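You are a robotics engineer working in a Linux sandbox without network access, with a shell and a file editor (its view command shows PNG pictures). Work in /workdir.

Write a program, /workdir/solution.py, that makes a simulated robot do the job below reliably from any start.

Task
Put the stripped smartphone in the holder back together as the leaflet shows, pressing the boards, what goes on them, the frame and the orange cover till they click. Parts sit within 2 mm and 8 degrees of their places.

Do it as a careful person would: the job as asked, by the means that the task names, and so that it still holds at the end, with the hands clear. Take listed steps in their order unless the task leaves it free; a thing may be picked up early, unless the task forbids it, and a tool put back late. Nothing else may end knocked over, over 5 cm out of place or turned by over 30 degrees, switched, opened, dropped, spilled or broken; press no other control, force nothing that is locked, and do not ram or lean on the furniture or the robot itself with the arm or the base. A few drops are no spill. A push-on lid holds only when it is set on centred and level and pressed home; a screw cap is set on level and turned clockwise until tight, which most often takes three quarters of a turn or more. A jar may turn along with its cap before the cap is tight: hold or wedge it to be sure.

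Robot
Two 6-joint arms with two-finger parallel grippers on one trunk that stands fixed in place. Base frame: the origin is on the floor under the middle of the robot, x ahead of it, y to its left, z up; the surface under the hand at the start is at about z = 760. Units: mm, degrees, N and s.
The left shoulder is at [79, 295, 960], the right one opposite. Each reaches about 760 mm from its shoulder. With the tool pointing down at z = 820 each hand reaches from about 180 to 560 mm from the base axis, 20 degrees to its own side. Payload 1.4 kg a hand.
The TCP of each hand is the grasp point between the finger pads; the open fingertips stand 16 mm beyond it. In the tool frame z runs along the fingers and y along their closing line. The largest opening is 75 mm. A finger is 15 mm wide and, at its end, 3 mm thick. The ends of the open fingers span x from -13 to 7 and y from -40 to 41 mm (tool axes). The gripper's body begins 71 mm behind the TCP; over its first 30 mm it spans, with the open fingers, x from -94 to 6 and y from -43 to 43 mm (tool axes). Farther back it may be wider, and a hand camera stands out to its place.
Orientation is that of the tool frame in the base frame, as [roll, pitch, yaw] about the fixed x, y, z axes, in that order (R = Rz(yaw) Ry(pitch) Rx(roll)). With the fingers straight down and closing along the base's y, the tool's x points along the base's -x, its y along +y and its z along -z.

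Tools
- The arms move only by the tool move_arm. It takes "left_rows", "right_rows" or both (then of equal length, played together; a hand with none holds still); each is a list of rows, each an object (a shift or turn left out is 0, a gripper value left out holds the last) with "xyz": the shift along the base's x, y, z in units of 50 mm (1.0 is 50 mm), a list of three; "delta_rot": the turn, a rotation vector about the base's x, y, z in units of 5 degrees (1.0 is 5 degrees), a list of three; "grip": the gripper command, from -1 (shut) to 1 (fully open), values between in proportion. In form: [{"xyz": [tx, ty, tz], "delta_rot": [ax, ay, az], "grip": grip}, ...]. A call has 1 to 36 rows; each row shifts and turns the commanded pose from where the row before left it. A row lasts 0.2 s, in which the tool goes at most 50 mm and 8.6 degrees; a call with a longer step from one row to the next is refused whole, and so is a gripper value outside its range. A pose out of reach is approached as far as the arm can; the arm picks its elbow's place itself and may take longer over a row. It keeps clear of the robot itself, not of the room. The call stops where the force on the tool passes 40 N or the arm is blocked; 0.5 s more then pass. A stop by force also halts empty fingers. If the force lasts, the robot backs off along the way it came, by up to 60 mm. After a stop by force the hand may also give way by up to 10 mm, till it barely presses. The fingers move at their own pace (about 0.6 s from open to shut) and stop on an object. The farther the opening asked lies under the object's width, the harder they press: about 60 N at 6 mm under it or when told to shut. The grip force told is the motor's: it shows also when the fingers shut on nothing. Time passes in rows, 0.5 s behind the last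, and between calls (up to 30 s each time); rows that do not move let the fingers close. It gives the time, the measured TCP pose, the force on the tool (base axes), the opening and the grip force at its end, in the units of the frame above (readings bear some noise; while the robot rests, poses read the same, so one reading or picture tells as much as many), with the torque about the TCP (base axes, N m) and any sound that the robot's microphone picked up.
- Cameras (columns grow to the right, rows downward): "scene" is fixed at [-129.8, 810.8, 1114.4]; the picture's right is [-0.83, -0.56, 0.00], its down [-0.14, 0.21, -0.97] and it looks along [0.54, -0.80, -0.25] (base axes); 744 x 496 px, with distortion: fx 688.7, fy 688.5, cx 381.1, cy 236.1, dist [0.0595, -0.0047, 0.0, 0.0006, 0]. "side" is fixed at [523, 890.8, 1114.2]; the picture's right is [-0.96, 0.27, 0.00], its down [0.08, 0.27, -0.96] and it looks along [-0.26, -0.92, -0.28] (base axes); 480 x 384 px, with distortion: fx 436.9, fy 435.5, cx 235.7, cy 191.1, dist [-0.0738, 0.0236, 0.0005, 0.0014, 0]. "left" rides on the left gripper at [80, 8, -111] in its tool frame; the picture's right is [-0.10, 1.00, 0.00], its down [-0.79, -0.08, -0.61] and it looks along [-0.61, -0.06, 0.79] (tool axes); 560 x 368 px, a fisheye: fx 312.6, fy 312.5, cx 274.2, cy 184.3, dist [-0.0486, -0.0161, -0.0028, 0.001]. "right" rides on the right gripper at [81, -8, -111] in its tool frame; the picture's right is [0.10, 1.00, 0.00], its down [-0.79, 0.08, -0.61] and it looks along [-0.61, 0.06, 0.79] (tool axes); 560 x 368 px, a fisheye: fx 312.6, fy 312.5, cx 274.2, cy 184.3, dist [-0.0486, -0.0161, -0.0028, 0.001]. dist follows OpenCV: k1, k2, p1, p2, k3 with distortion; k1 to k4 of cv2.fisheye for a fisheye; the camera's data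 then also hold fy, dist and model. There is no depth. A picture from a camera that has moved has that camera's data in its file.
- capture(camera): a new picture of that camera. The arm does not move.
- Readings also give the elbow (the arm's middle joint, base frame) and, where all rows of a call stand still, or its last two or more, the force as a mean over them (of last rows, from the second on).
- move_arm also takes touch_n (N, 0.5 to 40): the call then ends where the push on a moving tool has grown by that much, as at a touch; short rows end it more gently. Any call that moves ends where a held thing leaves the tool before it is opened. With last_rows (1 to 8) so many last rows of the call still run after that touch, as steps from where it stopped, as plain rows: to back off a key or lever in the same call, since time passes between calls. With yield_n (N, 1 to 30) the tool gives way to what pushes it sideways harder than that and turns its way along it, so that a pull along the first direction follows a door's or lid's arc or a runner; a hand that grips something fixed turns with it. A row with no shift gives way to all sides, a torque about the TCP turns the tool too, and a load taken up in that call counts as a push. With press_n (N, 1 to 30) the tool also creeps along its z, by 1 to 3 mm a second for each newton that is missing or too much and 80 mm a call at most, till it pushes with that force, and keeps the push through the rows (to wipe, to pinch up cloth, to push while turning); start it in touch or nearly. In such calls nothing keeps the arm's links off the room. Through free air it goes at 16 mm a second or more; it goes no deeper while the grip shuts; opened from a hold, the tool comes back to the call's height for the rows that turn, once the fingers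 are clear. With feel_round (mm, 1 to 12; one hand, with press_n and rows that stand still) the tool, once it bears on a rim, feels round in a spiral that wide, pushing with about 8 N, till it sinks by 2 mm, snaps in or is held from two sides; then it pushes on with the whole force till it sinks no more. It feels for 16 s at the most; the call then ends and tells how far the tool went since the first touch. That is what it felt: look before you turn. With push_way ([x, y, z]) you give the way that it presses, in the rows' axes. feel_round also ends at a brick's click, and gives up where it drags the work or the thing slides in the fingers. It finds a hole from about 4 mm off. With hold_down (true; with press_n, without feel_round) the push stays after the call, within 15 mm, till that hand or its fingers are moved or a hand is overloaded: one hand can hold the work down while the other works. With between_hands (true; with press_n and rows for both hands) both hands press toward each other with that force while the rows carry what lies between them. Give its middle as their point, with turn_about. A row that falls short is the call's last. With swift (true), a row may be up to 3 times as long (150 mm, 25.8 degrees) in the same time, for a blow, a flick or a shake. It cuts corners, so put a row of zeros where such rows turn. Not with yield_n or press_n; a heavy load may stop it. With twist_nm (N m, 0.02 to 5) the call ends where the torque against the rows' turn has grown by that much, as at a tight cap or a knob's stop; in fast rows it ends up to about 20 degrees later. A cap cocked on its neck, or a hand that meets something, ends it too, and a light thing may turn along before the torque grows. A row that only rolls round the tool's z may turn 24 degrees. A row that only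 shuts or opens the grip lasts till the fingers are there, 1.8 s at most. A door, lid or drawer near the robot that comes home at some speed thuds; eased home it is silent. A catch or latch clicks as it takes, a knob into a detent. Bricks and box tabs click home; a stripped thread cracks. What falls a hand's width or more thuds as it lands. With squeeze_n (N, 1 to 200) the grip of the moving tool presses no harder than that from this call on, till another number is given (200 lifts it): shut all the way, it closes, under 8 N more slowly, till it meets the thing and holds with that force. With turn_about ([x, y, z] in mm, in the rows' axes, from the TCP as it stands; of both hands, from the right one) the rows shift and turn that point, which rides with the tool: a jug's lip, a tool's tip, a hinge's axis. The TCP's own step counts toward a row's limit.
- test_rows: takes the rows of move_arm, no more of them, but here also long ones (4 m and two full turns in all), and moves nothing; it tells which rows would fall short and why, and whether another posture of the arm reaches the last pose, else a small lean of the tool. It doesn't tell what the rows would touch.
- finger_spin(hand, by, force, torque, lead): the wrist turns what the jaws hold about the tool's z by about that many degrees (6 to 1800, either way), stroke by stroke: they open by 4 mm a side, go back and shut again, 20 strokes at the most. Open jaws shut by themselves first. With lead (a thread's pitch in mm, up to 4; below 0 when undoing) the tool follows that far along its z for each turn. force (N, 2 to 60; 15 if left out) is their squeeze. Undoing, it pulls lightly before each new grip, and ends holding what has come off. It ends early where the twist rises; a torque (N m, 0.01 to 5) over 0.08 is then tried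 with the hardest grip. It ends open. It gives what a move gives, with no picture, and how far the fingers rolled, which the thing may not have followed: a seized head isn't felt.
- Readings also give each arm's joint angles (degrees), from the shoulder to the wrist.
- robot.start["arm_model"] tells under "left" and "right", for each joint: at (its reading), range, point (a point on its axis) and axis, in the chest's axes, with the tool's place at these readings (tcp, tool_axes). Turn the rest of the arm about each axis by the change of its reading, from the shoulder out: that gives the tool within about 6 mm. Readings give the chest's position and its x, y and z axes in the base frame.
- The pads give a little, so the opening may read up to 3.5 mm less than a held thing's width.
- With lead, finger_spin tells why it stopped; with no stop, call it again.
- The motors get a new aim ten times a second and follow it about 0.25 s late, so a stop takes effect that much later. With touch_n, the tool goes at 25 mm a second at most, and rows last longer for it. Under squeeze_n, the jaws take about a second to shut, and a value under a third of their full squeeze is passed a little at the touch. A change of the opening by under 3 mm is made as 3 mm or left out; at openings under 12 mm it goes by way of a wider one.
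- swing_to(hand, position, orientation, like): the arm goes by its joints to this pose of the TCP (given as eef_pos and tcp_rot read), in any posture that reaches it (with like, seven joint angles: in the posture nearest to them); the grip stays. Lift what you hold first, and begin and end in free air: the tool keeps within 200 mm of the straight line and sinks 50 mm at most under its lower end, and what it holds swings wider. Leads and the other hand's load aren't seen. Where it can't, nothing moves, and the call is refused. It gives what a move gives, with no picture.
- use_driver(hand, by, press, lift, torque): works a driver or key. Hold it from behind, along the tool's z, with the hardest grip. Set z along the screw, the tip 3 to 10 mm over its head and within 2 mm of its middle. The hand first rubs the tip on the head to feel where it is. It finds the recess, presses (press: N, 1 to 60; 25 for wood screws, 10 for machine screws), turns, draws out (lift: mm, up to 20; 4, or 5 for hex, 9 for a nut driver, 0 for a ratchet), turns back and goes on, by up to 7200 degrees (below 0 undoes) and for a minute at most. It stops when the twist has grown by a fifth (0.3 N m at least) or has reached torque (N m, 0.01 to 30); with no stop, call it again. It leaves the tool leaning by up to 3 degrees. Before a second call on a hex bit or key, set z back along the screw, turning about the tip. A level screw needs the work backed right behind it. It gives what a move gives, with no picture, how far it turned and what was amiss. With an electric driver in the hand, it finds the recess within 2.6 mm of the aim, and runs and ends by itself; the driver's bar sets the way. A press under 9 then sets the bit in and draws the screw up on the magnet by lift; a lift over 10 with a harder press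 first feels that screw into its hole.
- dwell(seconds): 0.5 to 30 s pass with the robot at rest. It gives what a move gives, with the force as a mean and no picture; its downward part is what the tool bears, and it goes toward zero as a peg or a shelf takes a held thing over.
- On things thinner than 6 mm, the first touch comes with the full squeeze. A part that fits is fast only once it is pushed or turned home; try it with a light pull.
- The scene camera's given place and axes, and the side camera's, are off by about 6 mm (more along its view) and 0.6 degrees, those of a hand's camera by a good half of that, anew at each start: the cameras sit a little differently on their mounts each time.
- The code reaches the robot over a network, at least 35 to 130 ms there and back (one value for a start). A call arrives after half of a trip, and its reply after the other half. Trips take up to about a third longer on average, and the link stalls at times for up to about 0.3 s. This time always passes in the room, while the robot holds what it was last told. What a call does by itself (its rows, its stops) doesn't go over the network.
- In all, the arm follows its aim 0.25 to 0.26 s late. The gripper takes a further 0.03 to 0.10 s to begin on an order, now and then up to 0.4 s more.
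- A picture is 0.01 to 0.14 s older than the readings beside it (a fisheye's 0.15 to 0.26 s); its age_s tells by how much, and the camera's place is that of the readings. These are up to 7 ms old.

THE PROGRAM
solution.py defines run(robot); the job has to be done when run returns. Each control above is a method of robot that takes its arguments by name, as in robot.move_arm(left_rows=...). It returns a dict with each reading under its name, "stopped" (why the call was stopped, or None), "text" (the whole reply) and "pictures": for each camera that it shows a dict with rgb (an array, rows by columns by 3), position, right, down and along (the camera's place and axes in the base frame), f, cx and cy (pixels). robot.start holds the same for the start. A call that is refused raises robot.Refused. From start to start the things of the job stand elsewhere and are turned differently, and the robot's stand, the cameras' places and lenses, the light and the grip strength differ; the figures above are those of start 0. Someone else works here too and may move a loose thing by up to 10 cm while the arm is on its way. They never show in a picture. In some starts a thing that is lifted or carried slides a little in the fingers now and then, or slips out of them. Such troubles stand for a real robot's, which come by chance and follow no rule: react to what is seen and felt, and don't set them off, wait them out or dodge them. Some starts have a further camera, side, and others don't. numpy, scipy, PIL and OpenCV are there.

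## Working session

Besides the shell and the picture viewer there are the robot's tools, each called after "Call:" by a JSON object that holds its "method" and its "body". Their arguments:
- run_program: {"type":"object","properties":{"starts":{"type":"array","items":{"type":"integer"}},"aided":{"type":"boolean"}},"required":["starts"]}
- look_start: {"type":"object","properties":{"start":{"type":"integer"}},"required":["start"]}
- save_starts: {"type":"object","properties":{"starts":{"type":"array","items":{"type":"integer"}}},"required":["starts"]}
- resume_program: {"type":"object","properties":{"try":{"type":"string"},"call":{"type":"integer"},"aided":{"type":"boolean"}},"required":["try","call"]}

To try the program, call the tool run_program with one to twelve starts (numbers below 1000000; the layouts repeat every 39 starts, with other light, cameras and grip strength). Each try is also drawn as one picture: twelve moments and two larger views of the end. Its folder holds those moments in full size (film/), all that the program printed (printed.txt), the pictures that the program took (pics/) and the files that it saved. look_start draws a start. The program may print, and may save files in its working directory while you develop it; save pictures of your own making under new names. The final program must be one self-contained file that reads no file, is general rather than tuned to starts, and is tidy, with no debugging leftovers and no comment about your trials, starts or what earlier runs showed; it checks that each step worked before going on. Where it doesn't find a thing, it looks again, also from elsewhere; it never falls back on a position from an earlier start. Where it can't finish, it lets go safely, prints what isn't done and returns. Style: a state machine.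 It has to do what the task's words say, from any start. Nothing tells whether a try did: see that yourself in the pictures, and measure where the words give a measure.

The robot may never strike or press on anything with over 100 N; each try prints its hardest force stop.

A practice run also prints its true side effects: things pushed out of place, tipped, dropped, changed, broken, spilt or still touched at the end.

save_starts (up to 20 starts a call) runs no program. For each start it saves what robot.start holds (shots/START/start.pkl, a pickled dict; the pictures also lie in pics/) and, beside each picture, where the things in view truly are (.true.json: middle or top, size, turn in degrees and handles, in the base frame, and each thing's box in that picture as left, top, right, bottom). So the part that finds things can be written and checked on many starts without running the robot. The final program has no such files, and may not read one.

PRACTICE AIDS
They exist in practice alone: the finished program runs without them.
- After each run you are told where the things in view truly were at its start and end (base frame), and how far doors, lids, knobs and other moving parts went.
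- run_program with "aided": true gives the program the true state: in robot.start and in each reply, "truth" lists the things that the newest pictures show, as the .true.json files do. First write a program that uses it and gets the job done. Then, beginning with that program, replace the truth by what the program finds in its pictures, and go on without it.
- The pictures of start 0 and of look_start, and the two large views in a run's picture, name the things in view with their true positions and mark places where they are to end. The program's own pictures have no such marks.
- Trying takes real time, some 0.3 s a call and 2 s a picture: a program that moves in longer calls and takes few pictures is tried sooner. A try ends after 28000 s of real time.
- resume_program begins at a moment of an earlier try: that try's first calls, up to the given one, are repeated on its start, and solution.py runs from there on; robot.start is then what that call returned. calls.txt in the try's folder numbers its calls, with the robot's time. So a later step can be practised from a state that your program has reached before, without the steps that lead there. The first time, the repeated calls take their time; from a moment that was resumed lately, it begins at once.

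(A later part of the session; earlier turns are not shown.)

```bash
cd /workdir/dev; cat src/50_grasp.py src/60_plan.py
```

```text
# ---------------------------------------------------------------- grasps

def finger_points(opening):
    """Points over the lower ends of both fingers."""
    zs, backs, thicks = np.array(FINGER_SECTIONS)[::-1].T
    rows = []
    for z in TIP_Z - np.array([0, 1.5, 3, 5, 7.5, 10, 14, 18, 23, 29, 36]):
        back, thick = np.interp(z, zs, backs), np.interp(z, zs, thicks)
        rows += itertools.product(np.linspace(back, TIP_HALF, 7), opening / 2 + np.linspace(0, thick, 3), [z])
    return np.vstack([rows, np.array(rows) * [1, -1, 1]])


def tip_corners(opening):
    return np.array(list(itertools.product((-TIP_HALF, TIP_HALF), np.outer((-1, 1), opening / 2 + np.array([0, TIP_THICK])).flat,
                                           [TIP_Z])))


def gap_to(points, obstacles):
    """The least distance of points from blocks, given as (pose, [low corners, high corners]) pairs."""
    gap = math.inf
    for placed, blocks in obstacles:
        local = apply(inverse(placed), points)[:, None]
        beyond = np.maximum(blocks[:, 0] - local, local - blocks[:, 1])
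        gap = min(gap, (np.linalg.norm(np.maximum(beyond, 0), axis=2) + np.minimum(beyond.max(2), 0)).min())
    return gap


@dataclass
class Grasp:
    grip: Grip
    hand: np.ndarray        # in the part's frame
    cost: float
    bearing: float
    lean: float
    laying: tuple = None    # the hand's leans as it lets go of the part, and once the part has settled


def make_grasps(part, grip, bearing, lean, floors):
    """Ways to lay the pads on a grip's faces: the fullest one, and some to either side of it.

    The floors are pairs of an upward direction in the part's frame and the height over the part's
    lowest point that the fingertips have to keep in it.
    """
    attitude, along = hand_pose((0, 0, 0), bearing, lean), np.eye(3)[1 - grip.axis]
    half = np.array([grip.length / 2, np.ptp(grip.z) / 2])
    middle = np.array([*grip.middle, np.mean(grip.z)])
    basis = np.array([along, UP])
    slides = np.unique(np.round(np.r_[np.arange(-9, 9.1, 1.0), np.linspace(-0.7, 0.7, 5) * half[0]]))
    places = np.array(list(itertools.product(slides, np.arange(-7.5, 7.6, 0.25))))
    origins = middle + places @ basis - TIP_Z * attitude[:3, 2]
    corners = apply(attitude, tip_corners(grip.width))
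    kept = np.all([origins @ up + (corners @ up).min() >= (part.corners @ up).min() + height for up, height in floors], 0)
    origins = origins[kept]
    counts = np.array([math.ceil(2 * half[0]), 7])
    face = (np.indices(counts).reshape(2, -1).T + 0.5) / counts * 2 * half - half
    x, _, z = np.moveaxis((middle + face @ basis - origins[:, None]) @ attitude[:3, :3], 2, 0)
    inside = np.clip(np.minimum.reduce([TIP_Z - z, TIP_HALF - x, 0.75 * (x + TIP_HALF) + 0.66 * (TIP_Z - z)]) / 0.8 + 0.5, 0, 1)
    areas = inside.mean(1) * 4 * half.prod()
    off = np.abs(inside @ face[:, 0]) / (inside.sum(1) + 1e-6)
    merits = np.sqrt(np.minimum(areas, 45)) - 3 * off / max(half[0], 6) + 0.02 * origins[:, 2]
    merits[areas < 2.3] = -math.inf
    grasps, sideways = [], origins @ unit(np.cross(floors[0][0], np.eye(3)[grip.axis]))
    while len(grasps) < 5 + 2 * (len(floors) > 1) and np.isfinite(merits).any():
        best = merits.argmax()
        grasps.append(Grasp(grip, shift(*origins[best]) @ attitude, grip.cost - merits[best], bearing, lean))
        merits[np.abs(sideways - sideways[best]) < max(1.9, 0.3 * half[0])] = -math.inf
    return [grasp for grasp in grasps if grasp.cost < grasps[0].cost + 2.5]


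BEARINGS = ((90, -90), (0, 180))      # of a hand that closes along a part's x, or along its y
LEAN_LIMITS = (-33, 40)


@functools.cache
def upright_grasps(part):
    """The grasps with which a part can be set on its seat."""
    return [grasp for grip in part.grips for bearing in BEARINGS[grip.axis] for lean in (-30, -15, 0, 10, 20, 30, 38)
            for grasp in make_grasps(part, grip, bearing, lean, [(UP, grip.floor)])]


def quarter_turns(placed):
    """How many quarter turns a part is from upright."""
    return round(math.acos(np.clip(placed[2, 2], -1, 1)) / (90 * DEG))


@functools.cache
def moving_grasps(part, up):
    """Grasps for laying a part down elsewhere, on the same face or a quarter turn nearer to upright."""
    grasps = []
    for grip in part.grips:
        floor = 1.0 if part.small else grip.floor
        for bearing in BEARINGS[grip.axis] if abs(up[grip.axis]) < 0.5 else ():
            x, _, z = apply(turn("z", -bearing), up)
            lies = math.atan2(-x, z) / DEG
            face = 90 * round(lies / 90)
            ends = {face, 0} if abs(face) < 180 else {face, face - 90, face + 90}
            for end, lean in itertools.product(ends, (LEAN_LIMITS[0], -15, 0, 15, 30, LEAN_LIMITS[1])):
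                settled = lies + lean - end
                laid = float(np.clip(settled, *LEAN_LIMITS))
                if abs(settled - laid) < 22:
                    later_up = (turn("z", bearing) @ turn("y", laid - lies - lean))[:3, 2]
                    found = make_grasps(part, grip, bearing, lies + lean, [(np.array(up), floor), (later_up, floor)])
                    extra = abs(settled - laid) / 8 + (abs(lean) + abs(laid)) / 50
                    grasps += [replace(g, cost=g.cost + extra, laying=(laid, settled)) for g in found]
    return sorted(grasps, key=lambda grasp: grasp.cost)


# ---------------------------------------------------------------- what lies where

def block(x0, x1, y0, y1, z0, z1):
    return np.array([[x0, y0, z0], [x1, y1, z1]], float)


GROUND = np.array([block(*MAT, -20, 0), block(TABLE_EDGE, 600, -900, 900, -40, TABLE_Z)])
HOLDER_BLOCKS = np.array([block(-HOLDER[0], HOLDER[0], -HOLDER[1], HOLDER[1], 0, HOLDER[2]), KNOB_CORNERS[[0, -1]],
                          block(-29.5, 29.5, -70, 70, 0, FLOOR_Z), *[block(*jaw, 0, JAW_Z) for jaw in JAWS]])


class Bench:
    """What is known of the parts' places."""

    def __init__(self):
        self.parts = make_parts()
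        self.poses = {}
        self.stands = {}        # where parts were found on their stands
        self.headings = Counter()
        self.seated = []
        self.holder = np.eye(4)

    def seat(self, part):
        return (self.seat(part.on) if part.on else self.holder) @ part.seat

    def note(self, part, placed):
        if part.on_stand:       # it is laid out the way round in which it goes in, which may not show
            last = self.headings[part]
            placed = min((placed @ symmetry for symmetry in part.turns()), key=lambda p: abs(heading(turn("z", -last) @ p)))
            self.headings[part] = heading(placed)
        if on_stand(part, placed):
            self.stands[part] = placed
        self.poses[part] = placed

    def obstacles(self, without, near):
        """The things about a place that the fingers may meet."""
        things = [(np.eye(4), GROUND), (self.holder, HOLDER_BLOCKS)]
        things += [(placed, part.stand[None]) for part, placed in self.stands.items()]
        things += [(placed, part.blocks) for part, placed in self.poses.items() if part is not without]
        reach = 75 + without.radius / 2
        return things[:2] + [(placed, blocks) for placed, blocks in things[2:]
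                             if np.linalg.norm(placed[:2, 3] - near[:2]) < np.abs(blocks[..., :2]).max() + reach]


# ---------------------------------------------------------------- planning

CORNERS = np.array([(1, 1), (1, -1), (-1, 1), (-1, -1)], float)
HOVER = 22.0


def entry(part, way, raised=0):
    """A part's pose over its seat, tipped so that one corner dips in a little way off its own corner of the seat.

    Its far side may be raised by some degrees, which lets the hand lean out to a seat that is far off.
    """
    if part.guide is Guide.POCKET:
        tilt = np.clip(1.1 / (2 * part.half - part.shortfall), np.minimum(2.6 * DEG, 1.6 / part.half), 8 * DEG)
    else:
        tilt = np.array([4.0, 0.9]) * DEG * (part.guide is Guide.LID)
    tilt[0] = raised * DEG or tilt[0]
    corner = way * part.half
    tipped = pose(from_vector(np.array([-way[1] * tilt[1], way[0] * tilt[0], 0])))
    return shift(*(corner - way * part.shortfall)) @ tipped @ shift(*-corner)


def strain(q):
    """How badly a posture suits fine work."""
    if q is None or q[2] < 16 * DEG:
        return math.inf
    return (max(0, 60 - q[2] / DEG) / 16) ** 2 + (max(0, abs(q[4] / DEG - 90) - 60) / 8) ** 2


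@dataclass
class Hold:
    """An arm's way to hold a part."""
    arm: Arm
    grasp: Grasp
    cost: float
    ways: list = None       # the corners by which it can then go into its seat, best first
    raised: float = 0.0     # the far side of the part as it goes in
    turned: np.ndarray = None       # the pose of the part as it is to be picked
    opening: float = 0.0
    laid: np.ndarray = None     # the part's pose where it is let go, if it is not to go to its seat
    settled: np.ndarray = None      # and after that

    @property
    def kind(self):
        return self.arm.name, self.grasp.grip.axis, self.grasp.bearing, round(self.grasp.lean / 10)


class Planner:
    """Chooses how to get one part to its seat, if need be by way of other places on the mat."""

    def __init__(self, bench, arms, part):
        self.bench, self.arms, self.part = bench, arms, part
        self.failures = Counter()
        self.holds = self.seat_holds(0) or sorted(self.seat_holds(7) + self.seat_holds(10), key=lambda hold: hold.cost)

    def seat_holds(self, raised):
        """The holds with which the part can be put into its seat, best first."""
        part, goal, holds = self.part, self.bench.seat(self.part), []
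        things = [] if part.long else self.bench.obstacles(part, goal[:3, 3])[2:]      # long ones lie over the rest
        for grasp, arm in itertools.product(upright_grasps(part), self.arms):
            width = grasp.grip.width
            hand = goal @ (entry(part, CORNERS[-1], raised) if raised else np.eye(4)) @ grasp.hand
            q = arm.reach(hand, width + 4)
            if strain(q) == math.inf or arm.reach(shift(z=part.rim + 10) @ hand, width + 4, q) is None:
                continue
            room = gap_to(apply(hand, finger_points(width + 3)), things)
            ways = []
            for way in CORNERS[2:] if raised else CORNERS:
                tipped = shift(z=0.8) @ goal @ entry(part, way, raised)
                cost = strain(arm.reach(shift(z=part.rim + 3) @ tipped @ grasp.hand, width, q))
                if cost < math.inf:
                    gap = min(gap_to(apply(tipped @ grasp.hand, finger_points(width)), things),
                              gap_to(apply(tipped, part.skirt), things) + 0.7)
                    ways.append((cost + 2 * max(0, 1.5 - gap), len(ways), way))
            ways = sorted(ways)[:2] + [w for w in sorted(ways)[2:] if w[0] < min(ways)[0] + 2]
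            if ways and room > -1:
                cost = grasp.cost + abs(grasp.lean) / 25 + strain(q) / 2 + np.mean([w[0] for w in ways[:2]])
                cost += 2 * max(0, 1 - room) + 2 * (len(ways) < 2) + raised / 3
                holds.append(Hold(arm, grasp, cost, [w[2] for w in ways], raised))
        return sorted(holds, key=lambda hold: hold.cost)

    def blame(self, hold):
        """Makes a hold that has failed, and those like it, dearer."""
        self.failures[hold.kind] += 1
        self.holds = sorted((replace(h, cost=h.cost + 1.5 * (h.kind == hold.kind)) for h in self.holds), key=lambda h: h.cost)

    def pick_cost(self, hold, placed, things=None):
        """What it costs to take the part as it lies with a hold, and how wide to open for it."""
        hand, width = placed @ hold.grasp.hand, hold.grasp.grip.width
        q = hold.arm.reach(hand, width + 10)
        if strain(q) == math.inf or hold.arm.reach(shift(z=HOVER) @ hand, width + 10, q) is None:
            return math.inf, 0
        things, best = things or self.bench.obstacles(self.part, placed[:3, 3]), (math.inf, 0)
        for spare in (10, 7, 4):
            opening = min(width + spare, FULL_OPENING)
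            gap = gap_to(apply(hand, finger_points(opening)), things)
            cost = strain(q) + (10 - spare) / 4 + 1.5 * max(0, 1.4 - gap) + 8 * (gap < 0.2)
            best = min(best, (cost if gap > -0.5 else math.inf, opening))
            if gap > 1.4:
                break
        top = apply(placed, self.part.middle) + 2 * UP
        sight = top + np.outer(np.arange(4, 40, 4), unit(apply(hand, hold.arm.mount[:3, 3]) - top))
        hidden = self.part.small and best[0] < math.inf and gap_to(sight, things) < 1.5
        return best[0] + 3 * hidden, best[1]

    def picks(self, holds, placed, margin=0.0):
        """Those of these sorted holds that take the part as it lies, best first, down to a margin behind the best."""
        things, picks, least = self.bench.obstacles(self.part, placed[:3, 3]), [], math.inf
        for hold in holds:
            if hold.cost > least + margin:
                break
            for symmetry in [np.eye(4)] if self.part.on_stand or hold.grasp.laying else self.part.turns():
                cost, opening = self.pick_cost(hold, placed @ symmetry, things)
                if cost < math.inf:
                    picks.append(replace(hold, cost=hold.cost + cost, turned=placed @ symmetry, opening=opening))
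                    least = min(least, picks[-1].cost)
        return sorted(picks, key=lambda pick: pick.cost)

    def moves(self, placed):
        """Holds for laying the part down elsewhere, each with the quarter turns that it leaves to do."""
        moves = []
        for grasp, arm in itertools.product(moving_grasps(self.part, tuple(np.round(placed[2, :3], 2))), self.arms):
            hold = Hold(arm, grasp, grasp.cost)
            left = quarter_turns(hand_pose((0, 0, 0), 0, grasp.laying[1]) @ inverse(grasp.hand))
            moves.append((replace(hold, cost=hold.cost + 1.5 * self.failures[hold.kind]), left))
        return sorted(moves, key=lambda move: move[0].cost)

    def prospect(self, placed):
        """What it costs to go on from a pose."""
        turns = quarter_turns(placed)
        holds = [hold for hold, left in self.moves(placed) if left < turns] if turns else self.holds[:16]
        picks = self.picks(holds, placed)
        return 20 * turns + (picks[0].cost if picks else 16)

    def free_places(self):
        """Handy places on the mat with room for the part: for either arm, and for both."""
        part, places = self.part, []
        grid = np.array(list(itertools.product(range(-170, 60, 20), range(-300, 301, 20), [3])), float)
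        room = np.array([min(over_mat(at) + 6, gap_to(at[None], self.bench.obstacles(part, at)[1:])) for at in grid])
        cramped = np.where(room < min(part.half) + 12, math.inf, np.maximum(0, part.radius + 22 - room) * (4 if part.small else 2))
        spans = [np.abs(np.linalg.norm((grid - arm.shoulder)[:, :2], axis=1) - 380) for arm in self.arms]
        for costs in (np.max(spans, axis=0), *spans):
            costs = costs + cramped + 0.1 * np.abs(grid[:, 1])
            for _ in range(2):
                for place in places:
                    costs[np.linalg.norm(grid - place, axis=1) < 45] = math.inf
                if costs.min() < math.inf:
                    places.append(grid[costs.argmin()])
        return places

    def lay_down(self, picks):
        """The best of these holds and places for laying the part down, or None."""
        part, best, prospects = self.part, None, {}
        for index, place in enumerate(self.free_places()):
            things = self.bench.obstacles(part, place)
            for pick, bearing in itertools.product(picks, range(0, 360, 30)):
                laid, settled = (resting(part, hand_pose((0, 0, 0), bearing, lean) @ inverse(pick.grasp.hand), place, 0.0)
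                                 for lean in pick.grasp.laying or [pick.grasp.lean] * 2)
                key = index, tuple(np.round(settled[:3, :3], 1).flat)
                if best and pick.cost + prospects.get(key, -8) > best.cost:
                    continue
                outline = apply(settled, part.skirt[::3])
                if over_mat(outline).min() < 2 or gap_to(outline, things[1:]) < 5:
                    continue
                cost, opening = self.pick_cost(pick, laid, things)
                if cost < math.inf:
                    if key not in prospects:
                        prospects[key] = self.prospect(settled)
                    cost += pick.cost + prospects[key]
                    if not best or cost < best.cost:
                        best = replace(pick, cost=cost, laid=laid, settled=settled)
        return best

    def next_move(self, aside=False):
        """How to pick the part where it lies, and where to take it; None if there is no way."""
        placed = self.bench.poses[self.part]
        level = placed[2, 2] > math.cos((7 if self.part.small else 10) * DEG)
        direct = self.picks(self.holds, placed)[:1] if level and not aside else []
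        if direct and direct[0].cost < self.holds[0].cost + 3.5:
            return direct[0]
        moves, picks = self.moves(placed), []
        for turns in range(3):
            found = self.picks([hold for hold, left in moves if left == turns], placed, 4)
            picks += list({pick.kind: pick for pick in found[::-1]}.values())[::-1][:6]
        staged = self.lay_down(picks)
        if direct and (not staged or direct[0].cost < staged.cost + 7):
            return direct[0]
        return staged

    def press_pose(self, placed):
        """The arm, and the pose of its hand, for pressing the part with the fingertips."""
        part, options = self.part, []
        things = [] if part.shell else self.bench.obstacles(part, placed[:3, 3])[2:]
        top = max(s.z[1] for s in part.shapes if s.solid and s.covers(np.array([part.press_at + [0, part.press_opening / 2]]), 1)[0])
        for arm, bearing, lean in itertools.product(self.arms, (0, 180) if part.press_opening else range(0, 360, 30),
                                                    (-15, 0, 10, 20, 30, 38)):
            point = TIP + [np.sign(lean) * TIP_HALF, 0, 0]
            hand = placed @ hand_pose((*part.press_at, top), bearing, lean) @ shift(*-point)
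            q = arm.reach(shift(z=8) @ hand, part.press_opening)
            if strain(q) < math.inf:
                gap = gap_to(apply(hand, finger_points(part.press_opening)), things)
                cost = strain(q) + abs(lean) / 25 + 2 * max(0, 1.5 - gap) + np.ptp(q - arm.q) / 4
                options.append((cost, len(options), arm, hand, point))
        if not options:
            raise Trouble("no hand reaches the part to press it")
        return min(options)[2:]


def viewpoints(arms, point, height):
    """Postures from which a hand's camera sees a point well, each with its cost and the way to the camera."""
    found = []
    for arm, swing, lean in itertools.product(arms, (0, -35, 35, -70, 70, -100, 100), (-20, 0, 15, 30, 40)):
        out = point - arm.shoulder
        hand = hand_pose(point, math.atan2(out[1], out[0]) / DEG + swing, lean) @ shift(-10, 0, -48)
        hand = shift(z=max(0, height + 14 - apply(hand, tip_corners(FULL_OPENING))[:, 2].min())) @ hand
        q = arm.reach(hand)
        eye = apply(hand, arm.mount[:3, 3])
        if strain(q) < math.inf and arm.from_stand(np.linspace(point, eye, 12)) > 0:
            sight = unit(eye - point)
            over_edge = max(0, over_mat(point + sight) - over_mat(point)) * (over_mat(point) < 0)
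            found.append((strain(q) / 8 + np.abs(q - arm.q).max() / 2 + 4 * max(0, 0.7 - sight[2]) + 7 * over_edge, arm, q, sight))
    return found
```

```bash
cd /workdir/dev; cat src/30_view.py
```

```text
# ---------------------------------------------------------------- pictures

MAT_SHADE, TABLE_SHADE, WOOD_SHADE = np.float32([[0.36, 0.92, 1.09], [0.28, 0.24, 0.21], [1.35, 1.0, 0.33]])
BENCH_SPREAD = np.float32([0.14, 0.045, 0.03])


def tint(shades):
    """Colours as brightness (log), red over green, and green over blue."""
    red, green, blue = np.moveaxis(shades, -1, 0)
    whole = red + green + blue + 0.2
    return np.stack([np.log(whole), (red - green) / whole, (green - blue) / whole], -1)


def likeness(change, spread):
    """From 0 to 1: how little a difference of tints is."""
    change = change / spread
    return (1 + np.einsum("...i,...i", change, change) / 10) ** -3


def average(image, weight, reach, otherwise):
    """The weighted mean round each pixel, and how much weight there is."""
    both = np.dstack([image * weight[..., None], weight]).astype(np.float32)
    both = cv2.GaussianBlur(cv2.resize(both, None, fx=0.25, fy=0.25, interpolation=cv2.INTER_AREA), (0, 0), reach / 4)
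    both = cv2.resize(both, weight.shape[::-1])
    return (both[..., :-1] + 0.02 * otherwise) / (both[..., -1:] + 0.02), both[..., -1:]


@functools.cache
def fisheye_rays(shape, fx, fy, cx, cy, *dist):
    """The line of sight of each pixel."""
    v, u = np.indices(shape)
    flat = np.stack([(u - cx) / fx, (v - cy) / fy], -1)
    angles = np.linspace(0, 1.3, 200)
    angle = np.interp(np.linalg.norm(flat, axis=2), angles * np.polyval([*dist[::-1], 1], angles ** 2), angles)
    return np.float32(np.dstack([unit(flat) * np.sin(angle)[..., None], np.cos(angle)]))


class View:
    """A picture with its lens and its camera's pose."""

    def __init__(self, picture):
        self.rgb = picture["rgb"]
        self.focal = np.array([picture["f"], picture.get("fy", picture["f"])])
        self.centre = np.array([picture["cx"], picture["cy"]])
        self.dist = np.array(picture.get("dist", np.zeros(5)), float)
        self.fisheye = picture.get("model") == "fisheye"
        axes = np.array([picture["right"], picture["down"], picture["along"]]).T
        self.camera = pose(Rotation.from_matrix(axes).as_matrix(), picture["position"])
        self.free = np.zeros(self.rgb.shape[:2], bool)
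        self.free[4:-4, 4:-4] = True
        self.q = self.opening = self.hand = None

    def shades(self):
        """Its colours with the mat as the standard of light."""
        image = self.rgb.astype(np.float32)
        mat = (blueness(image) > 0.9) & self.free
        if mat.sum() < 200:
            mat = self.free
        else:
            cast = np.median(image[mat][:, 1] / image[mat][:, 2]) / 0.84
            image *= np.float32([1 / cast, 1, cast])
        light = image[..., 1:].mean(2, keepdims=True)
        return image / (average(light, mat, 24, np.median(light[mat]))[0] + 1)

    def tints(self):
        return tint(self.shades)

    def bare(self):
        """The colours of the bench without the things on it, and how much the picture is like that (0 to 1)."""
        mat, fits = self.mat, []
        for colour, region in ((MAT_SHADE, mat), (TABLE_SHADE, ~mat), (WOOD_SHADE, ~mat & self.area(*WOOD_AREA))):
            for slack in (2.2, 1.0):
                weight = likeness(self.tints - tint(colour), slack * BENCH_SPREAD) ** 3 * (region & self.free & self.bench)
                colour, support = average(self.shades, weight, 14, colour)
            fits.append((colour, cv2.GaussianBlur(weight, (0, 0), 2) + support[..., 0]))
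        (blue, _), (table, table_support), (wood, wood_support) = fits
        beyond = np.where((table_support > wood_support)[..., None], table, wood)
        blend = ((self.shades - beyond) * (blue - beyond)).sum(2) / ((blue - beyond) ** 2).sum(2)
        near = cv2.blur(np.float32(mat), (7, 7))
        colours = beyond + (blue - beyond) * np.clip(blend, near > 0.99, near > 0.01)[..., None]
        flank = (cv2.blur(np.float32(self.area(shift(z=TABLE_Z), MAT)), (5, 5)) > 0.01) | (near > 0.01)      # the mat's dark side
        plain = []
        for expected in (colours, 0.3 * blue + 0.1 * beyond):
            change = self.tints - tint(expected)
            change[..., 0] *= np.where(change[..., 0] < 0, np.where(near > 0.99, 0.45, 0.25), 1)      # it may lie in a shadow
            plain.append(likeness(change, BENCH_SPREAD * (1.6 if plain else 1)))
        return colours, np.maximum(plain[0], 0.5 * plain[1] * (flank & (near < 0.99)))

    def mat(self):
        return self.area(*MAT_AREA)

    def bench(self):
        """The pixels that show where parts may lie."""
        return self.area(*BENCH_AREA) & ~self.area(*LEAFLET_AREAS[0]) & ~self.area(*LEAFLET_AREAS[1])

    def area(self, plane, bounds):
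        """The pixels of a hand's camera that show a rectangle in a plane."""
        camera = inverse(plane) @ self.camera
        x, y, z = np.moveaxis(fisheye_rays(self.free.shape, *self.focal, *self.centre, *self.dist) @ np.float32(camera[:3, :3].T), -1, 0)
        span = -camera[2, 3] / np.minimum(z, -1e-6)
        x, y = camera[0, 3] + span * x, camera[1, 3] + span * y
        return (span > 0) & (x > bounds[0]) & (x < bounds[1]) & (y > bounds[2]) & (y < bounds[3])

    def behind(self, solids):
        """The pixels behind these small convex things."""
        mask = np.zeros(self.free.shape, np.uint8)
        for points in solids:
            if (unit(points - self.eye) @ self.camera[:3, 2]).max() > 0.3:
                cv2.fillConvexPoly(mask, cv2.convexHull(np.rint(self.pixels(points)).astype(np.int32)), 1)
        return mask > 0

    @property
    def eye(self):
        return self.camera[:3, 3]

    def lens(self, points):
        """Pixels of points in the camera's frame."""
        k, flat, depth = self.dist, points[..., :2], points[..., 2:]
        if self.fisheye:
            radius = np.linalg.norm(flat, axis=-1, keepdims=True) + 1e-9
            angle = np.minimum(np.arctan2(radius, depth), 1.3)
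            a2 = angle * angle
            flat = flat * angle * (1 + a2 * (k[0] + a2 * (k[1] + a2 * (k[2] + a2 * k[3])))) / radius
        else:
            flat = np.clip(flat / np.maximum(depth, 1e-3), -1.2, 1.2)
            r2 = (flat * flat).sum(-1, keepdims=True)
            flat = flat * (1 + r2 * (k[0] + r2 * k[1]))
        return flat * self.focal + self.centre

    def pixels(self, points):
        return self.lens(apply(inverse(self.camera), points))

    def shows(self, pixels, seen=None):
        rows, columns = self.free.shape
        u = np.clip(np.rint(pixels[..., 0]).astype(int), 0, columns - 1)
        v = np.clip(np.rint(pixels[..., 1]).astype(int), 0, rows - 1)
        return (self.free if seen is None else seen)[v, u]

    def colours(self, pixels, image=None):
        flat = pixels.astype(np.float32).reshape(-1, pixels.shape[-2], 2)
        image = self.rgb.astype(np.float32) if image is None else image
        parts = [cv2.remap(image, flat[i:i + 30000], None, cv2.INTER_LINEAR) for i in range(0, len(flat), 30000)]
        return np.concatenate(parts).reshape(*pixels.shape[:-1], -1)

    def plan(self, x, y, z):
        """Colours on a level grid (rows x, columns y), and where they are seen."""
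        pixels = self.pixels(np.stack(np.broadcast_arrays(x[:, None], y[None], z), -1))
        return self.colours(pixels), self.shows(pixels)

    def hide_hand(self, mount, margin, cargo=()):
        """Leaves out what the fingers, and any convex things in them, cover."""
        hidden = np.zeros(self.free.shape, np.uint8)
        fingers = [finger_corners(self.opening, side) for side in (-1, 1)]
        for piece in [*(f[:12] for f in fingers), *(f[8:] for f in fingers), *cargo]:
            corners = self.lens(apply(inverse(mount), piece))
            cv2.fillConvexPoly(hidden, cv2.convexHull(np.rint(16 * corners).astype(np.int32)), 1, shift=4)
        hidden = cv2.dilate(hidden, cv2.getStructuringElement(cv2.MORPH_ELLIPSE, (2 * margin + 1,) * 2))
        v, u = np.indices(hidden.shape)
        self.free = (hidden == 0) & (np.hypot(u - self.centre[0], v - self.centre[1]) < 0.9 * self.focal[0])
        self.free &= (v > 3) & (v < self.centre[1] + 0.3 * self.focal[1]) & (u > 3) & (u < u.max() - 3)


def find_edges(view, placed, edges, reach):
    """Looks across each visible model edge for the picture's edge.

    Returns its offsets (pixels), their strengths, and the offsets' slopes for a twist of the model.
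    """
    to_camera = inverse(view.camera) @ placed
    sight = unit(inverse(to_camera)[:3, 3] - edges[:, :3])
    edges = edges[((sight * edges[:, 12:15]).sum(1) > 0.03) | ((sight * edges[:, 15:18]).sum(1) > 0.03)]
    points = apply(to_camera, edges[:, :3])
    pixels = view.lens(points)
    seen = view.shows(pixels)
    edges, points, pixels = edges[seen], points[seen], pixels[seen]
    if not len(edges):
        return np.zeros(0), np.zeros(0), np.zeros((0, 6))
    slopes = np.stack([view.lens(points + 0.01 * axis) - pixels for axis in to_camera[:3, :3].T], 1) / 0.01
    along = unit((slopes * edges[:, 3:6, None]).sum(1))
    across = np.stack([-along[:, 1], along[:, 0]], 1)
    across *= np.where(((slopes * edges[:, 6:9, None]).sum(1) * across).sum(1) < 0, -1, 1)[:, None]
    steps = np.arange(-reach - 1, reach + 1.01, 0.5)
    grid = (pixels[:, None, None] + steps[:, None, None] * across[:, None, None]
            + np.array([-1.0, 0, 1])[:, None] * along[:, None, None]).astype(np.float32)
    profile = cv2.remap(view.rgb.astype(np.float32), grid.reshape(len(edges), -1, 2), None, cv2.INTER_CUBIC)
    profile = profile.reshape(len(edges), len(steps), 3, 3).mean(2)
    change, steps = profile[:, 2:] - profile[:, :-2], steps[1:-1]
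    size = np.linalg.norm(change, axis=2) + 1e-6
    expected = np.maximum((change * edges[:, None, 9:12]).sum(2), 0) ** 2 / size
    response = np.where(edges[:, 9:12].any(1)[:, None], expected, size)
    before, middle, after = response[:, :-2], response[:, 1:-1], response[:, 2:]
    merit = np.where((middle >= before) & (middle >= after), middle, 0) * np.exp(-0.5 * (steps[1:-1] / reach) ** 2)
    best = np.arange(len(edges)), merit.argmax(1)
    a, b, c = before[best], middle[best], after[best]
    offsets = steps[1:-1][best[1]] + 0.25 * np.clip((a - c) / (a - 2 * b + c - 1e-9), -1, 1)
    slopes = (slopes * across[:, None]).sum(2)
    return offsets, np.where(merit[best] > 0, b, 0), np.hstack([slopes, np.cross(edges[:, :3], slopes)])


@dataclass
class Fit:
    pose: np.ndarray
    information: np.ndarray
    matched: float      # how many sample points lie on an edge of the picture
    share: float        # and what part of the visible ones that is
    resemblance: float = 0.0


def fit_edges(sights, start, information, reaches, expected=None):
    """The pose at which edge models lie best on their pictures; sights are (view, edges) pairs."""
    expected = start if expected is None else expected
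    placed, total, matched, count = start, information, 0.0, 0
    for reach in reaches:
        offsets, strengths, slopes = map(np.concatenate, zip(*(
            find_edges(view, placed, edges, reach) for view, edges in sights)))
        trust = strengths ** 2 / (strengths ** 2 + 6.0 ** 2)
        strayed, twist = to_twist(inverse(expected) @ placed), np.zeros(6)
        for width in (0.8, 0.6, 0.4, 0.3, 0.3):
            weights = 4 * trust / (1 + ((offsets - slopes @ twist) / max(width * reach, 0.5)) ** 2) ** 2
            total = (slopes * weights[:, None]).T @ slopes + information
            twist = np.linalg.solve(total, slopes.T @ (weights * offsets) - information @ strayed)
        placed = placed @ from_twist(twist)
        matched, count = (trust * (np.abs(offsets - slopes @ twist) < 0.7)).sum(), len(offsets)
    return Fit(placed, total, matched, matched / max(count, 1))


def blueness(colours):
    """From 0 to 1: how much a colour is the mat's."""
    red, green, blue = np.moveaxis(colours, -1, 0)
    cool = (np.minimum(green, blue) - red) / (np.maximum(green, blue) + 25)
    even = green / (blue + 1)
    return np.clip((cool - 0.14) / 0.14, 0, 1) * np.clip((even - 0.58) / 0.1, 0, 1) * np.clip((1.25 - even) / 0.15, 0, 1)


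def find_mat(views):
    """The mat frame in the base frame, roughly, from pictures whose cameras are in the base frame."""
    cell, best = 5.0, (0.0, None)
    x, y = np.arange(-100, 1100, cell), np.arange(-800, 800, cell)
    votes = np.zeros((len(x), len(y)), np.float32)
    for view in views:
        colours, seen = view.plan(x, y, MAT_HEIGHT)
        blue = blueness(colours)
        votes += seen * (blue - 0.5 * (1 - blue) * (colours[..., 0] > 1.3 * colours[..., 2] + 10) - 0.1)
    u, v = np.meshgrid(np.arange(-50, 51) * cell, np.arange(-80, 81) * cell, indexing="ij")
    for bearing in range(-12, 13, 2):
        local = apply(turn("z", -bearing), np.stack([u, v, 0 * u], -1))
        depth = np.minimum.reduce([local[..., 0] - MAT[0], MAT[1] - local[..., 0],
                                   local[..., 1] - MAT[2], MAT[3] - local[..., 1]])
        pattern = (np.clip(depth / cell, -1, 1) * (depth > -40)).astype(np.float32)
        scores = cv2.matchTemplate(votes, pattern, cv2.TM_CCORR) / (pattern > 0).sum()
        i, j = np.unravel_index(scores.argmax(), scores.shape)
        if scores[i, j] > best[0]:
            best = scores[i, j], shift(x[i + 50], y[j + 80], MAT_HEIGHT) @ turn("z", bearing)
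    return best[1] if best[0] > 0.25 else None


def find_bench(view):
    """Guesses at the bench's pose in a view whose camera pose may be far off."""
    cell = 2.0
    x, y = np.arange(-260, 150, cell), np.arange(-400, 400, cell)
    u, v = np.meshgrid(x[20:-20], y[20:-20], indexing="ij")
    low, low_seen = view.plan(x, y, 0.0)
    high, high_seen = view.plan(x, y, JAW_Z)
    blue = (blueness(low) - 0.5) * low_seen
    yellow = np.clip(5 * (high[..., 1] - high[..., 2]) / (high.sum(-1) + 30), 0, 1) * high_seen
    guesses = []
    for bearing in (-6, -3, 0, 3, 6):
        a, b, _ = np.moveaxis(apply(turn("z", -bearing), np.stack([u, v, 0 * u], -1)), -1, 0)
        depth = np.minimum.reduce([a - MAT[0], MAT[1] - a, b - MAT[2], MAT[3] - b])
        jaws = sum(((a > x0 - 1) & (a < x1 + 1) & (b > y0) & (b < y1)) for x0, x1, y0, y1 in JAWS).astype(np.float32)
        patterns = ((blue, np.clip(depth / 6, -1, 1) * (np.abs(depth) < 25)),
                    (yellow, 12 * (cv2.GaussianBlur(jaws, (0, 0), 1) - cv2.GaussianBlur(jaws, (0, 0), 3))))
        scores = [cv2.matchTemplate(image.astype(np.float32), pattern.astype(np.float32), cv2.TM_CCORR)
                  for image, pattern in patterns]
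        for score in (scores[0] + scores[1], scores[1]):
            i, j = np.unravel_index(score.argmax(), score.shape)
            guesses.append(shift((i - 20) * cell, (j - 20) * cell) @ turn("z", bearing))
    return guesses
```

```bash
cd /workdir/dev; cat src/35_find.py; cat aid.py pre.py
```

```text
# ---------------------------------------------------------------- finding parts

def over_mat(points):
    """How far points lie within the mat's outline (negative outside)."""
    x, y = points[..., 0], points[..., 1]
    return np.minimum(np.minimum(x - MAT[0], MAT[1] - x), np.minimum(y - MAT[2], MAT[3] - y))


def over_holder(point, margin=0.0):
    return bool(np.all(np.abs(point[:2]) < np.array(HOLDER[:2]) + margin))


class Drawing:
    """How a part at a pose looks from a place; project gives the pixels of points."""

    def __init__(self, part, placed, eye, project, margin):
        pixels = project(apply(placed, part.points))
        self.corner = np.floor(pixels.min(0)).astype(int) - margin
        self.size = np.ceil(pixels.max(0)).astype(int) + margin + 1 - self.corner
        self.fine = 3 if self.size.max() < 80 else 1
        pixels = np.rint(16 * ((pixels - self.corner + 0.5) * self.fine - 0.5)).astype(np.int32)
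        self.faces = np.zeros(self.size[::-1] * self.fine, np.uint8)      # the face at each spot, counted from one
        sights = apply(inverse(placed), eye) - part.points[part.starts[:-1]]
        for face in np.flatnonzero((sights * part.normals).sum(1) > 0):
            cv2.fillPoly(self.faces, [pixels[part.starts[face]:part.starts[face + 1]]],
                         int(face) + 1 if part.paints[face] else 0, shift=4)

    def painted(self, values, blur):
        """The picture of a row of values for each face, blurred like a camera's."""
        image = np.vstack([0 * values[0], values]).astype(np.float32)[self.faces]
        return cv2.GaussianBlur(cv2.resize(image, self.size, interpolation=cv2.INTER_AREA), (0, 0), blur)


def compare(view, seen, part, placed, shifts, on_bench=True):
    """The evidence in a view for a part at a pose moved by each of these level shifts, and how much of it is seen.

    It is the mean log odds of its pixels against their showing the bare bench or just anything.
    Pixels close round it that don't look like the bench speak against it.
    """
    middle = apply(placed, part.middle)
    centre = view.pixels(middle + np.vstack([np.zeros(3), np.column_stack([shifts, 0 * shifts[:, 0]])]))
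    scale = view.focal[0] / np.linalg.norm(middle - view.eye)
    drawing = Drawing(part, placed, view.eye, view.pixels, round(3 * scale) + 2)
    columns, rows = (start + np.arange(size) for start, size in zip(drawing.corner, drawing.size))
    bare, plain = view.bare if on_bench else (np.full_like(view.shades, 0.7), np.zeros(seen.shape))
    ground = bare.take(rows, 0, mode="clip").take(columns, 1, mode="clip")
    lit = np.clip((part.normals @ placed[2, :3] - 0.15) / 0.7, 0, 1)[:, None]
    shine = part.looks[:, 3:]
    aside = 0.19 - 0.12 * shine + (0.13 + 0.14 * shine) * cv2.mean(ground)[:3]      # the light on upright faces
    doubt = lit * (0.13 + 0.12 * shine) + (1 - lit) * 0.35 + 0.6 * lit * (1 - lit)
    image = drawing.painted(np.hstack([part.looks[:, :3] * (lit + (1 - lit) * aside), 0 * lit + 1, doubt]), 0.9)
    if over_mat(apply(placed, part.corners)).max() < 1 and over_mat(middle + unit(view.eye - middle)) > over_mat(middle):
        image *= ~view.mat.take(rows, 0, mode="clip").take(columns, 1, mode="clip")[..., None]      # it lies behind the mat's edge
    share = image[..., 3:4]
    expected = tint(image[..., :3] + (1 - share) * ground)
    slope = cv2.magnitude(*(cv2.Sobel(expected, -1, *way, ksize=1) for way in ((1, 0), (0, 1))))
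    spread = cv2.magnitude((image[..., 4:] + 0.15 * (1 - share)) * np.float32([1, 0.2, 0.14]), 0.3 * slope)
    outside = cv2.distanceTransform(np.uint8(share < 0.3), cv2.DIST_L2, 3)
    stride = 1 + int(math.sqrt(share.sum() / 250))
    chosen = (rows[:, None] % stride == 0) & (columns % stride == 0)
    inner = chosen & (share[..., 0] > (0.4 if on_bench else 0.8))
    offsets = np.rint(centre[1:] - centre[0]).astype(int)

    def spots(where):
        v, u = np.nonzero(where)
        return np.ravel_multi_index((rows[v] + offsets[:, 1:], columns[u] + offsets[:, :1]), seen.shape, "clip")

    at, about = spots(inner), spots(chosen & (outside > 1.5) & (outside < 1.5 + 2.5 * scale))
    like = likeness(view.tints.reshape(-1, 3).take(at, 0) - expected[inner], spread[inner])
    shown, count = seen.take(at), max(inner.sum(), 1)
    if on_bench:
        like = 0.45 * np.log(0.1 + like / spread[inner].prod(1) / (150 + 3000 * plain.take(at)))
    clutter = (seen.take(about) * np.maximum(1 - 3 * plain.take(about), 0)).sum(1) * on_bench
    return ((shown * like).sum(1) - (1.0 if part.small else 0.4) * clutter) / count, shown.sum(1) / count


class Chart:
    """The whole bench from straight above, pieced together from many views."""

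    CELL, ORIGIN, HEIGHT = 2.0, np.array([-226.0, -380.0]), 4.0

    def __init__(self, sights):
        x, y = np.arange(self.ORIGIN[0], 104, self.CELL), np.arange(self.ORIGIN[1], -self.ORIGIN[1], self.CELL)
        grid = np.stack(np.broadcast_arrays(x[:, None], y[None], self.HEIGHT), -1)
        total, mixed = 1e-9, 0.0
        for view, seen in sights:
            pixels = view.pixels(grid)
            layers = view.colours(pixels, np.dstack([view.tints, 1 - view.bare[1]]).astype(np.float32))
            weight = view.colours(pixels, np.float32(seen)) * (200 / np.linalg.norm(grid - view.eye, axis=2)[..., None]) ** 6
            total, mixed = total + weight, mixed + weight * layers
        self.seen = total[..., 0] > 0.002
        self.tints, self.strange = np.float32(mixed / total)[..., :3], np.float32((mixed / total)[..., 3] * self.seen)

    def peaks(self, scores, least, apart, count):
        """The cells with the highest scores."""
        scores, cells = scores.copy(), []
        while len(cells) < count and scores.max() > least:
            cells.append(np.unravel_index(scores.argmax(), scores.shape))
            cv2.circle(scores, tuple(map(int, cells[-1][::-1])), round(apart / self.CELL), -1.0, -1)
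        return cells

    def specks(self, count):
        """Where something small may lie."""
        smooth = cv2.GaussianBlur(self.strange, (0, 0), 4 / self.CELL)
        xx, xy, yy = (cv2.Sobel(smooth, -1, *order, ksize=3) for order in ((2, 0), (1, 1), (0, 2)))
        roundness = -(xx + yy) / 2 - 0.8 * np.hypot((xx - yy) / 2, xy)
        return [self.ORIGIN + self.CELL * np.array(cell) for cell in self.peaks(roundness, 0.035, 9, count)]

    def likely_lies(self, part):
        """Where a large part may lie, and at which bearings."""
        paints, scores = {paint for paint in part.paints if paint}, []
        layers = [np.float32(self.seen * (2 * likeness(self.tints - tint(paint.rgb), (0.3, 0.06, 0.045)) + self.strange - 1.5))
                  for paint in paints] + [-0.5 * self.strange]
        bearings = np.arange(0, 360 / part.symmetry, 12)
        for bearing in bearings:
            drawing = Drawing(part, turn("z", bearing), 1e5 * UP, lambda points: points[:, 1::-1] / self.CELL, 4)
            masks = [drawing.painted(np.equal(part.paints, paint)[:, None], 0.3) for paint in paints]
            outside = cv2.distanceTransform(np.uint8(sum(masks) < 0.3), cv2.DIST_L2, 3)
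            score = sum(cv2.filter2D(layer, -1, mask, anchor=(-drawing.corner).tolist(), borderType=cv2.BORDER_CONSTANT)
                        for layer, mask in zip(layers, masks + [np.float32((outside > 1.5) & (outside < 3.5))]))
            scores.append(score / np.sum(masks))
        return [(self.ORIGIN + self.CELL * np.array(cell), bearings[np.argmax(scores, 0)[cell]])
                for cell in self.peaks(np.max(scores, 0), -0.3, 0.7 * part.radius, 3)]


def levels_at(part, place, reach):
    """The heights of what may bear a part near a place; None stands for leaning on the mat's edge."""
    depth = over_mat(np.asarray(place))
    return ([0.0] * int(depth > -reach) + [TABLE_Z] * int(depth < reach - min(part.half))
            + [None] * int(-part.radius - reach < depth < reach) + [STAND_Z] * int(part.on_stand and depth > 0))


def resting(part, facing, place, level):
    """The pose of a part with this rotation whose middle is over a place."""
    rotation, corners = facing[:3, :3], part.corners - part.middle
    if level is None:
        beyond = np.array([MAT[0] - place[0], place[0] - MAT[1], MAT[2] - place[1], place[1] - MAT[3]])
        outward = np.array([[-1, 0, 0], [1, 0, 0], [0, -1, 0], [0, 1, 0]])[beyond.argmax()]
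        extent, thickness, tilt = (corners @ rotation.T @ outward).max(), (corners @ rotation[2]).max(), 0.0
        for _ in range(4):
            tilt = min(50 * DEG, math.atan2(-TABLE_Z, beyond.max() + extent * math.cos(tilt) - thickness * math.sin(tilt)))
        rotation, level = spin(np.cross(UP, outward), tilt) @ rotation, TABLE_Z
    return shift(place[0], place[1], level - (corners @ rotation[2]).min()) @ pose(rotation) @ shift(*-part.middle)


@dataclass
class Find:
    score: float
    pose: np.ndarray
    level: float


def sights_of(views, hidden):
    """Each view with the pixels in which it shows the bench, and not one of these things."""
    return [(view, view.free & view.bench & ~view.behind(hidden)) for view in views]


def best_sights(sights, part, place, count=3):
    ring = np.array([[place[0] + x, place[1] + y, 3.0] for x, y in itertools.product(np.linspace(-0.6, 0.6, 3) * part.radius, repeat=2)])
    merits = [view.shows(view.pixels(ring), seen).mean() * (200 / np.linalg.norm(view.eye - ring[4])) ** 2 for view, seen in sights]
    return [sights[i] for i in np.argsort(merits)[::-1][:count] if merits[i] > 0.25 * max(merits) > 0]


def search(sights, part, around, reach, bearings, swing, facing, level, hopeless=-math.inf):
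    """The best pose of a part within reach of a place and within a swing of these bearings, and the evidence for it."""
    step = np.clip(min(part.half) / 3, 1.4, 4)
    spread = step * np.arange(-(reach // step), reach // step + 1)
    shifts = np.stack(np.meshgrid(spread, spread), -1).reshape(-1, 2)
    fine = np.stack(np.meshgrid(*[np.linspace(-1, 1, 5)] * 2), -1).reshape(-1, 2)
    around = np.array(around[:2], float)
    for some, slack in ((1, 0.4), (2, 0.2), (4, 0)):
        poses = [resting(part, turn("z", bearing) @ facing, around, level) for bearing in bearings]
        scores, shares = np.array([np.sum([compare(*sight, part, placed, shifts) for sight in sights[:some]], axis=0)
                                   for placed in poses]).swapaxes(0, 1)
        scores /= np.maximum(shares, 0.8)
        bonus = 0.1 * part.on_stand * np.cos(part.symmetry * DEG * np.array([[heading(placed)] for placed in poses]))
        scores += bonus
        i, j = np.unravel_index(scores.argmax(), scores.shape)
        around += shifts[j]
        found = Find(scores[i, j], shift(*shifts[j]) @ poses[i], level)
        if found.score < hopeless - slack:
            break
        bearings, shifts = bearings[i] + swing * np.array([-0.67, 0, 0.67]), step * fine
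        step, swing = step / 2.5, swing / 3
    if len(sights) > 1 and found.score > hopeless - 0.25:      # each view may be a little off
        shifts = 1.8 * fine
        scores, shares = np.array([compare(*sight, part, found.pose, shifts) for sight in sights[:4]]).swapaxes(0, 1)
        best = np.arange(len(scores)), (scores - 0.025 * (shifts ** 2).sum(1)).argmax(1)
        found.score = (scores - 0.025 * (shifts ** 2).sum(1))[best].sum() / max(shares[best].sum(), 0.8) + bonus[i, 0]
    depth = over_mat(around)
    if level == 0 and depth < -1.5 or level is None and depth > 2.5 or level == TABLE_Z and depth > 2 - min(*part.half, part.height / 2):
        found.score -= 0.3      # it couldn't lie so
    return found


def search_lies(sights, part, place, bearing, least, prejudice):
    """The best way for a part to lie near a place; the plain ways are preferred, upright by so much."""
    best, reach = Find(least, None, None), 5 if part.small else 10
    for facing, level in itertools.product(part.facings(prejudice < math.inf), levels_at(part, place, reach) if sights else []):
        span = 360 / part.symmetry if abs(facing[2, 2]) > 0.5 else 360
        bearings, swing = (np.arange(0, span, 30), 15) if part.small else (bearing + np.array([-6, 0, 6]), 3)
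        find = search(sights, part, place, reach, bearings, swing, facing, level, best.score)
        find.score -= (prejudice if facing[2, 2] < 0.5 else 0) + min(0.08, prejudice) * (level is None)
        find.score -= 0.2 * (part.on_stand and level != STAND_Z)
        if DEBUG > 1: print("     ", part.name, place, facing[2, :3], level, round(find.score, 2))  # dev
        best = max(best, find, key=lambda f: f.score)
    return best


def silhouette(part, placed):
    """A part's corners, with a margin."""
    return apply(placed, part.corners + np.sign(part.corners - part.middle) * [1, 1, 0.4] * (1.2 + part.radius / 30))


def on_stand(part, placed):
    return part.on_stand and bool(abs(placed[2, 3] - STAND_Z) < 1)


SURVEY_ROUNDS = ((0.6, False, math.inf), (0.45, True, math.inf), (-0.4, True, 0.15))


def take_stock(views, parts, hidden, shunned, rounds, near=None):
    """Finds these parts in the views, anywhere or near a place; shunned are (part, place) pairs that have proved wrong.

    Each round has the least score that counts, whether small parts are sought, and the prejudice for upright ones.
    """
    found, hidden = {}, list(hidden)
    for least, small, prejudice in rounds:
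        missing = [part for part in parts if part not in found and (small or not part.small)]
        if not missing:
            continue
        sights, offers = sights_of(views, hidden), []
        chart = Chart(sights)
        specks = [(place, 0) for place in chart.specks(len(missing) + 7)]
        for part in missing:
            lies = specks if part.small else chart.likely_lies(part)
            if near is not None:
                lies = [lie for lie in lies if np.linalg.norm(lie[0] - near) < 15] or [(near, 0)] * int(part.small)
            for place, bearing in lies:
                find = search_lies(best_sights(sights, part, place), part, place, bearing, least, prejudice)
                find.score -= 0.3 * sum(other is part and np.linalg.norm(place - at) < 10 for other, at in shunned)
                if DEBUG and find.pose is not None: print(prejudice, part.name, place, round(find.score, 2), find.level, find.pose[2, :3])  # dev
                offers += [(find, part)] * int(find.score > least)
        for find, part in sorted(offers, key=lambda offer: -offer[0].score):
            plumb = apply(find.pose, part.middle) + np.outer(np.arange(-9, 10), UP)
            if part not in found and all(gap_to(plumb, [(other.pose, p.blocks)]) > 1 for p, other in found.items()):
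                found[part] = find
                hidden += [silhouette(part, find.pose)] + [apply(find.pose, part.stand_corners)] * on_stand(part, find.pose)
    return found


DEBUG, DUMP = False, []  # dev


def fit_part(views, part, start, information, reaches=(3, 2, 1.5), expected=None):
    sights = [(view, part.edges_from(apply(inverse(start), view.eye))) for view in views]
    return fit_edges(sights, start, information, reaches, expected)


def lying(placed, rise, tilt):
    """Information matrix of a part that lies on something, with its height and tilt known so well."""
    to_outer = np.kron(np.eye(2), placed[:3, :3])
    return to_outer.T @ certainty((2, 2, rise), (tilt, tilt, 8)) @ to_outer


def lies_flat(placed):
    return np.abs(placed[2, :3]).max() > math.cos(1.5 * DEG)


def lies_plainly(part, placed):
    """Upright and, if it is small, clear of the mat's edge."""
    return placed[2, 2] > math.cos(1.5 * DEG) and (not part.small or over_mat(placed[:3, 3]) > 6)


def fit_lying(views, part, start):
    """The pose of a part on the bench, from a rough one."""
    if not lies_flat(start):
        return fit_part(views, part, start, lying(start, 1.2, 8 if part.small else 3), (4, 3, 2, 1.5)).pose
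    flat = fit_part(views, part, start, lying(start, 0.03, 0.05))
    free = flat if part.small else fit_part(views, part, flat.pose, lying(start, 2, 3), (6, 4, 2.5, 1.5))
    return free.pose if free.matched > 1.15 * flat.matched + 5 else flat.pose


def resemblance(views, part, placed):
    """From 0 to 1: how well the pictures' colours match those of a part at a pose."""
    like, seen = np.sum([compare(view, view.free, part, placed, np.zeros((1, 2)), False) for view in views], axis=0)[:, 0]
    return like / (seen + 1e-6)


def best_fit(views, part, expected, information, nudges):
    """The best of several edge fits, begun at these shifts from where a part is expected."""
    fits = [fit_part(views, part, expected @ shift(*nudge), information, (2.5, 1.5, 1.5), expected) for nudge in nudges]
    for fit in fits:
        fit.resemblance = resemblance(views, part, fit.pose)
    return max(fits, key=lambda f: (f.share + 0.1) * (f.resemblance + 0.1) * (1 - 0.01 * apart(expected, f.pose)[0] ** 2))
"""dev: Job with a chosen subset of parts and true poses in place of the first survey"""
from pre import *
from t_plan import true_pose
import traceback
class Aided(Job):
    only=None;cheat=True;limit=2400;most=6
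    @property
    def due(s):
        if s.robot.t>s.limit: return None
        return next((p for p in s.bench.parts if p not in s.bench.seated and p not in s.skipped and (s.only is None or p.name.split()[0] in s.only)),None)
    skipped=()
    def setback(s,then):
        if s.part and s.setbacks[s.part]>=s.most and not s.arm.gripped and 'board' not in s.part.name:
            P('SKIP',s.part.name);s.skipped+=(s.part,);s.arm.lift(10) if apply(s.arm.hand,TIP)[2]<45 else 0;return State.NEXT
        return Job.setback(s,then)
    def survey(s):
        if s.surveys or not s.cheat: return Job.survey(s)
        s.surveys=1;TR=truth(devrun.startno())
        for p in s.bench.parts:
            q,tilt=true_pose(p,TR)
            if tilt>60: q=resting(p,q@turn('x',90 if tilt<130 else 180),q[:2,3],q[2,3])
            elif tilt>2: q=resting(p,q,q[:2,3],None)
            s.bench.note(p,q)
        s.doubtful={p for p,q in s.bench.poses.items() if q[2,2]<.999};return State.NEXT
def go(robot,cls=None,**kw):
    job=(cls or Aided)(devrun.Rec(robot));job.__dict__.update(kw)
    try: job.run()
    except Exception: P(traceback.format_exc());print('CRASH',traceback.format_exc()[-300:])
    P('END t',job.robot.t,'cpu',time.process_time(),'setbacks',{p and p.name:n for p,n in job.setbacks.items() if n});flush()
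class Odd(Aided):
    cheat=False
    def __init__(s,robot):
        Aided.__init__(s,robot);TR=truth(devrun.startno());s.only=[]
        for p in s.bench.parts:
            t=[t for n,t in TR.items() if n.endswith(p.name)][0]
            if t['tilt']>9 or p.small and (over_mat(t['w'])<7 or t['tilt']>2): s.only.append(p.name.split()[0])
        P('ODD',s.only)
    def insert(s):
        s.skipped+=(s.part,);P('DONE',s.part.name);s.hold=replace(s.hold,laid=None);return State.LAY_DOWN
import sys; sys.path.insert(0,'/workdir/dev')
import devrun,pickle,time
from truth import truth
S=devrun.load(); globals().update({k:v for k,v in S.__dict__.items() if not k.startswith('__')})
np.set_printoptions(precision=2,suppress=True,linewidth=200)
_f={}
def P(*a):
    if 'log' not in _f: _f['log']=open('log.txt','w')
    print(*[round(x,2) if isinstance(x,float) else x for x in a],file=_f['log'],flush=True)
def tw(m): return to_twist(m)*[1,1,1,57.3,57.3,57.3]
OUT=[]
def flush(n=0):
    if 'v' not in _f: _f['v']=open('views2.pkl','wb')
    while len(OUT)>n: v=OUT.pop(0);pickle.dump({k:x for k,x in v.__dict__.items() if k not in('tints','fit','free','bare','shades','mat','bench')}|{'free':np.packbits(v.free),'share':v.fit.share,'matched':v.fit.matched},_f['v'])
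    _f['v'].flush()
def keep(v,job):
    v.tag=(job.arm.name,job.part and job.part.name);v.n=getattr(v,'n',job.robot.n);v.held=job.held if job.arm.gripped else None;v.mount=job.arm.mount;OUT.append(v);flush(3)
    if v.fit.share<.45: P('  (bench share',v.fit.share,v.fit.matched,'call',v.n,')')
S.log,S.keep,S.tw,S.time,S.DEV_CHECK=P,keep,tw,time,False
def loadviews(run):
    f=open(f'/workdir/runs/{run}/views2.pkl','rb');out=[]
    while True:
        try: d=pickle.load(f)
        except EOFError: return out
        v=View.__new__(View);v.__dict__.update({k:x for k,x in d.items() if k not in('mat','bench','bare')});v.free=np.unpackbits(v.free).reshape(v.rgb.shape[:2])>0;out.append(v)
```

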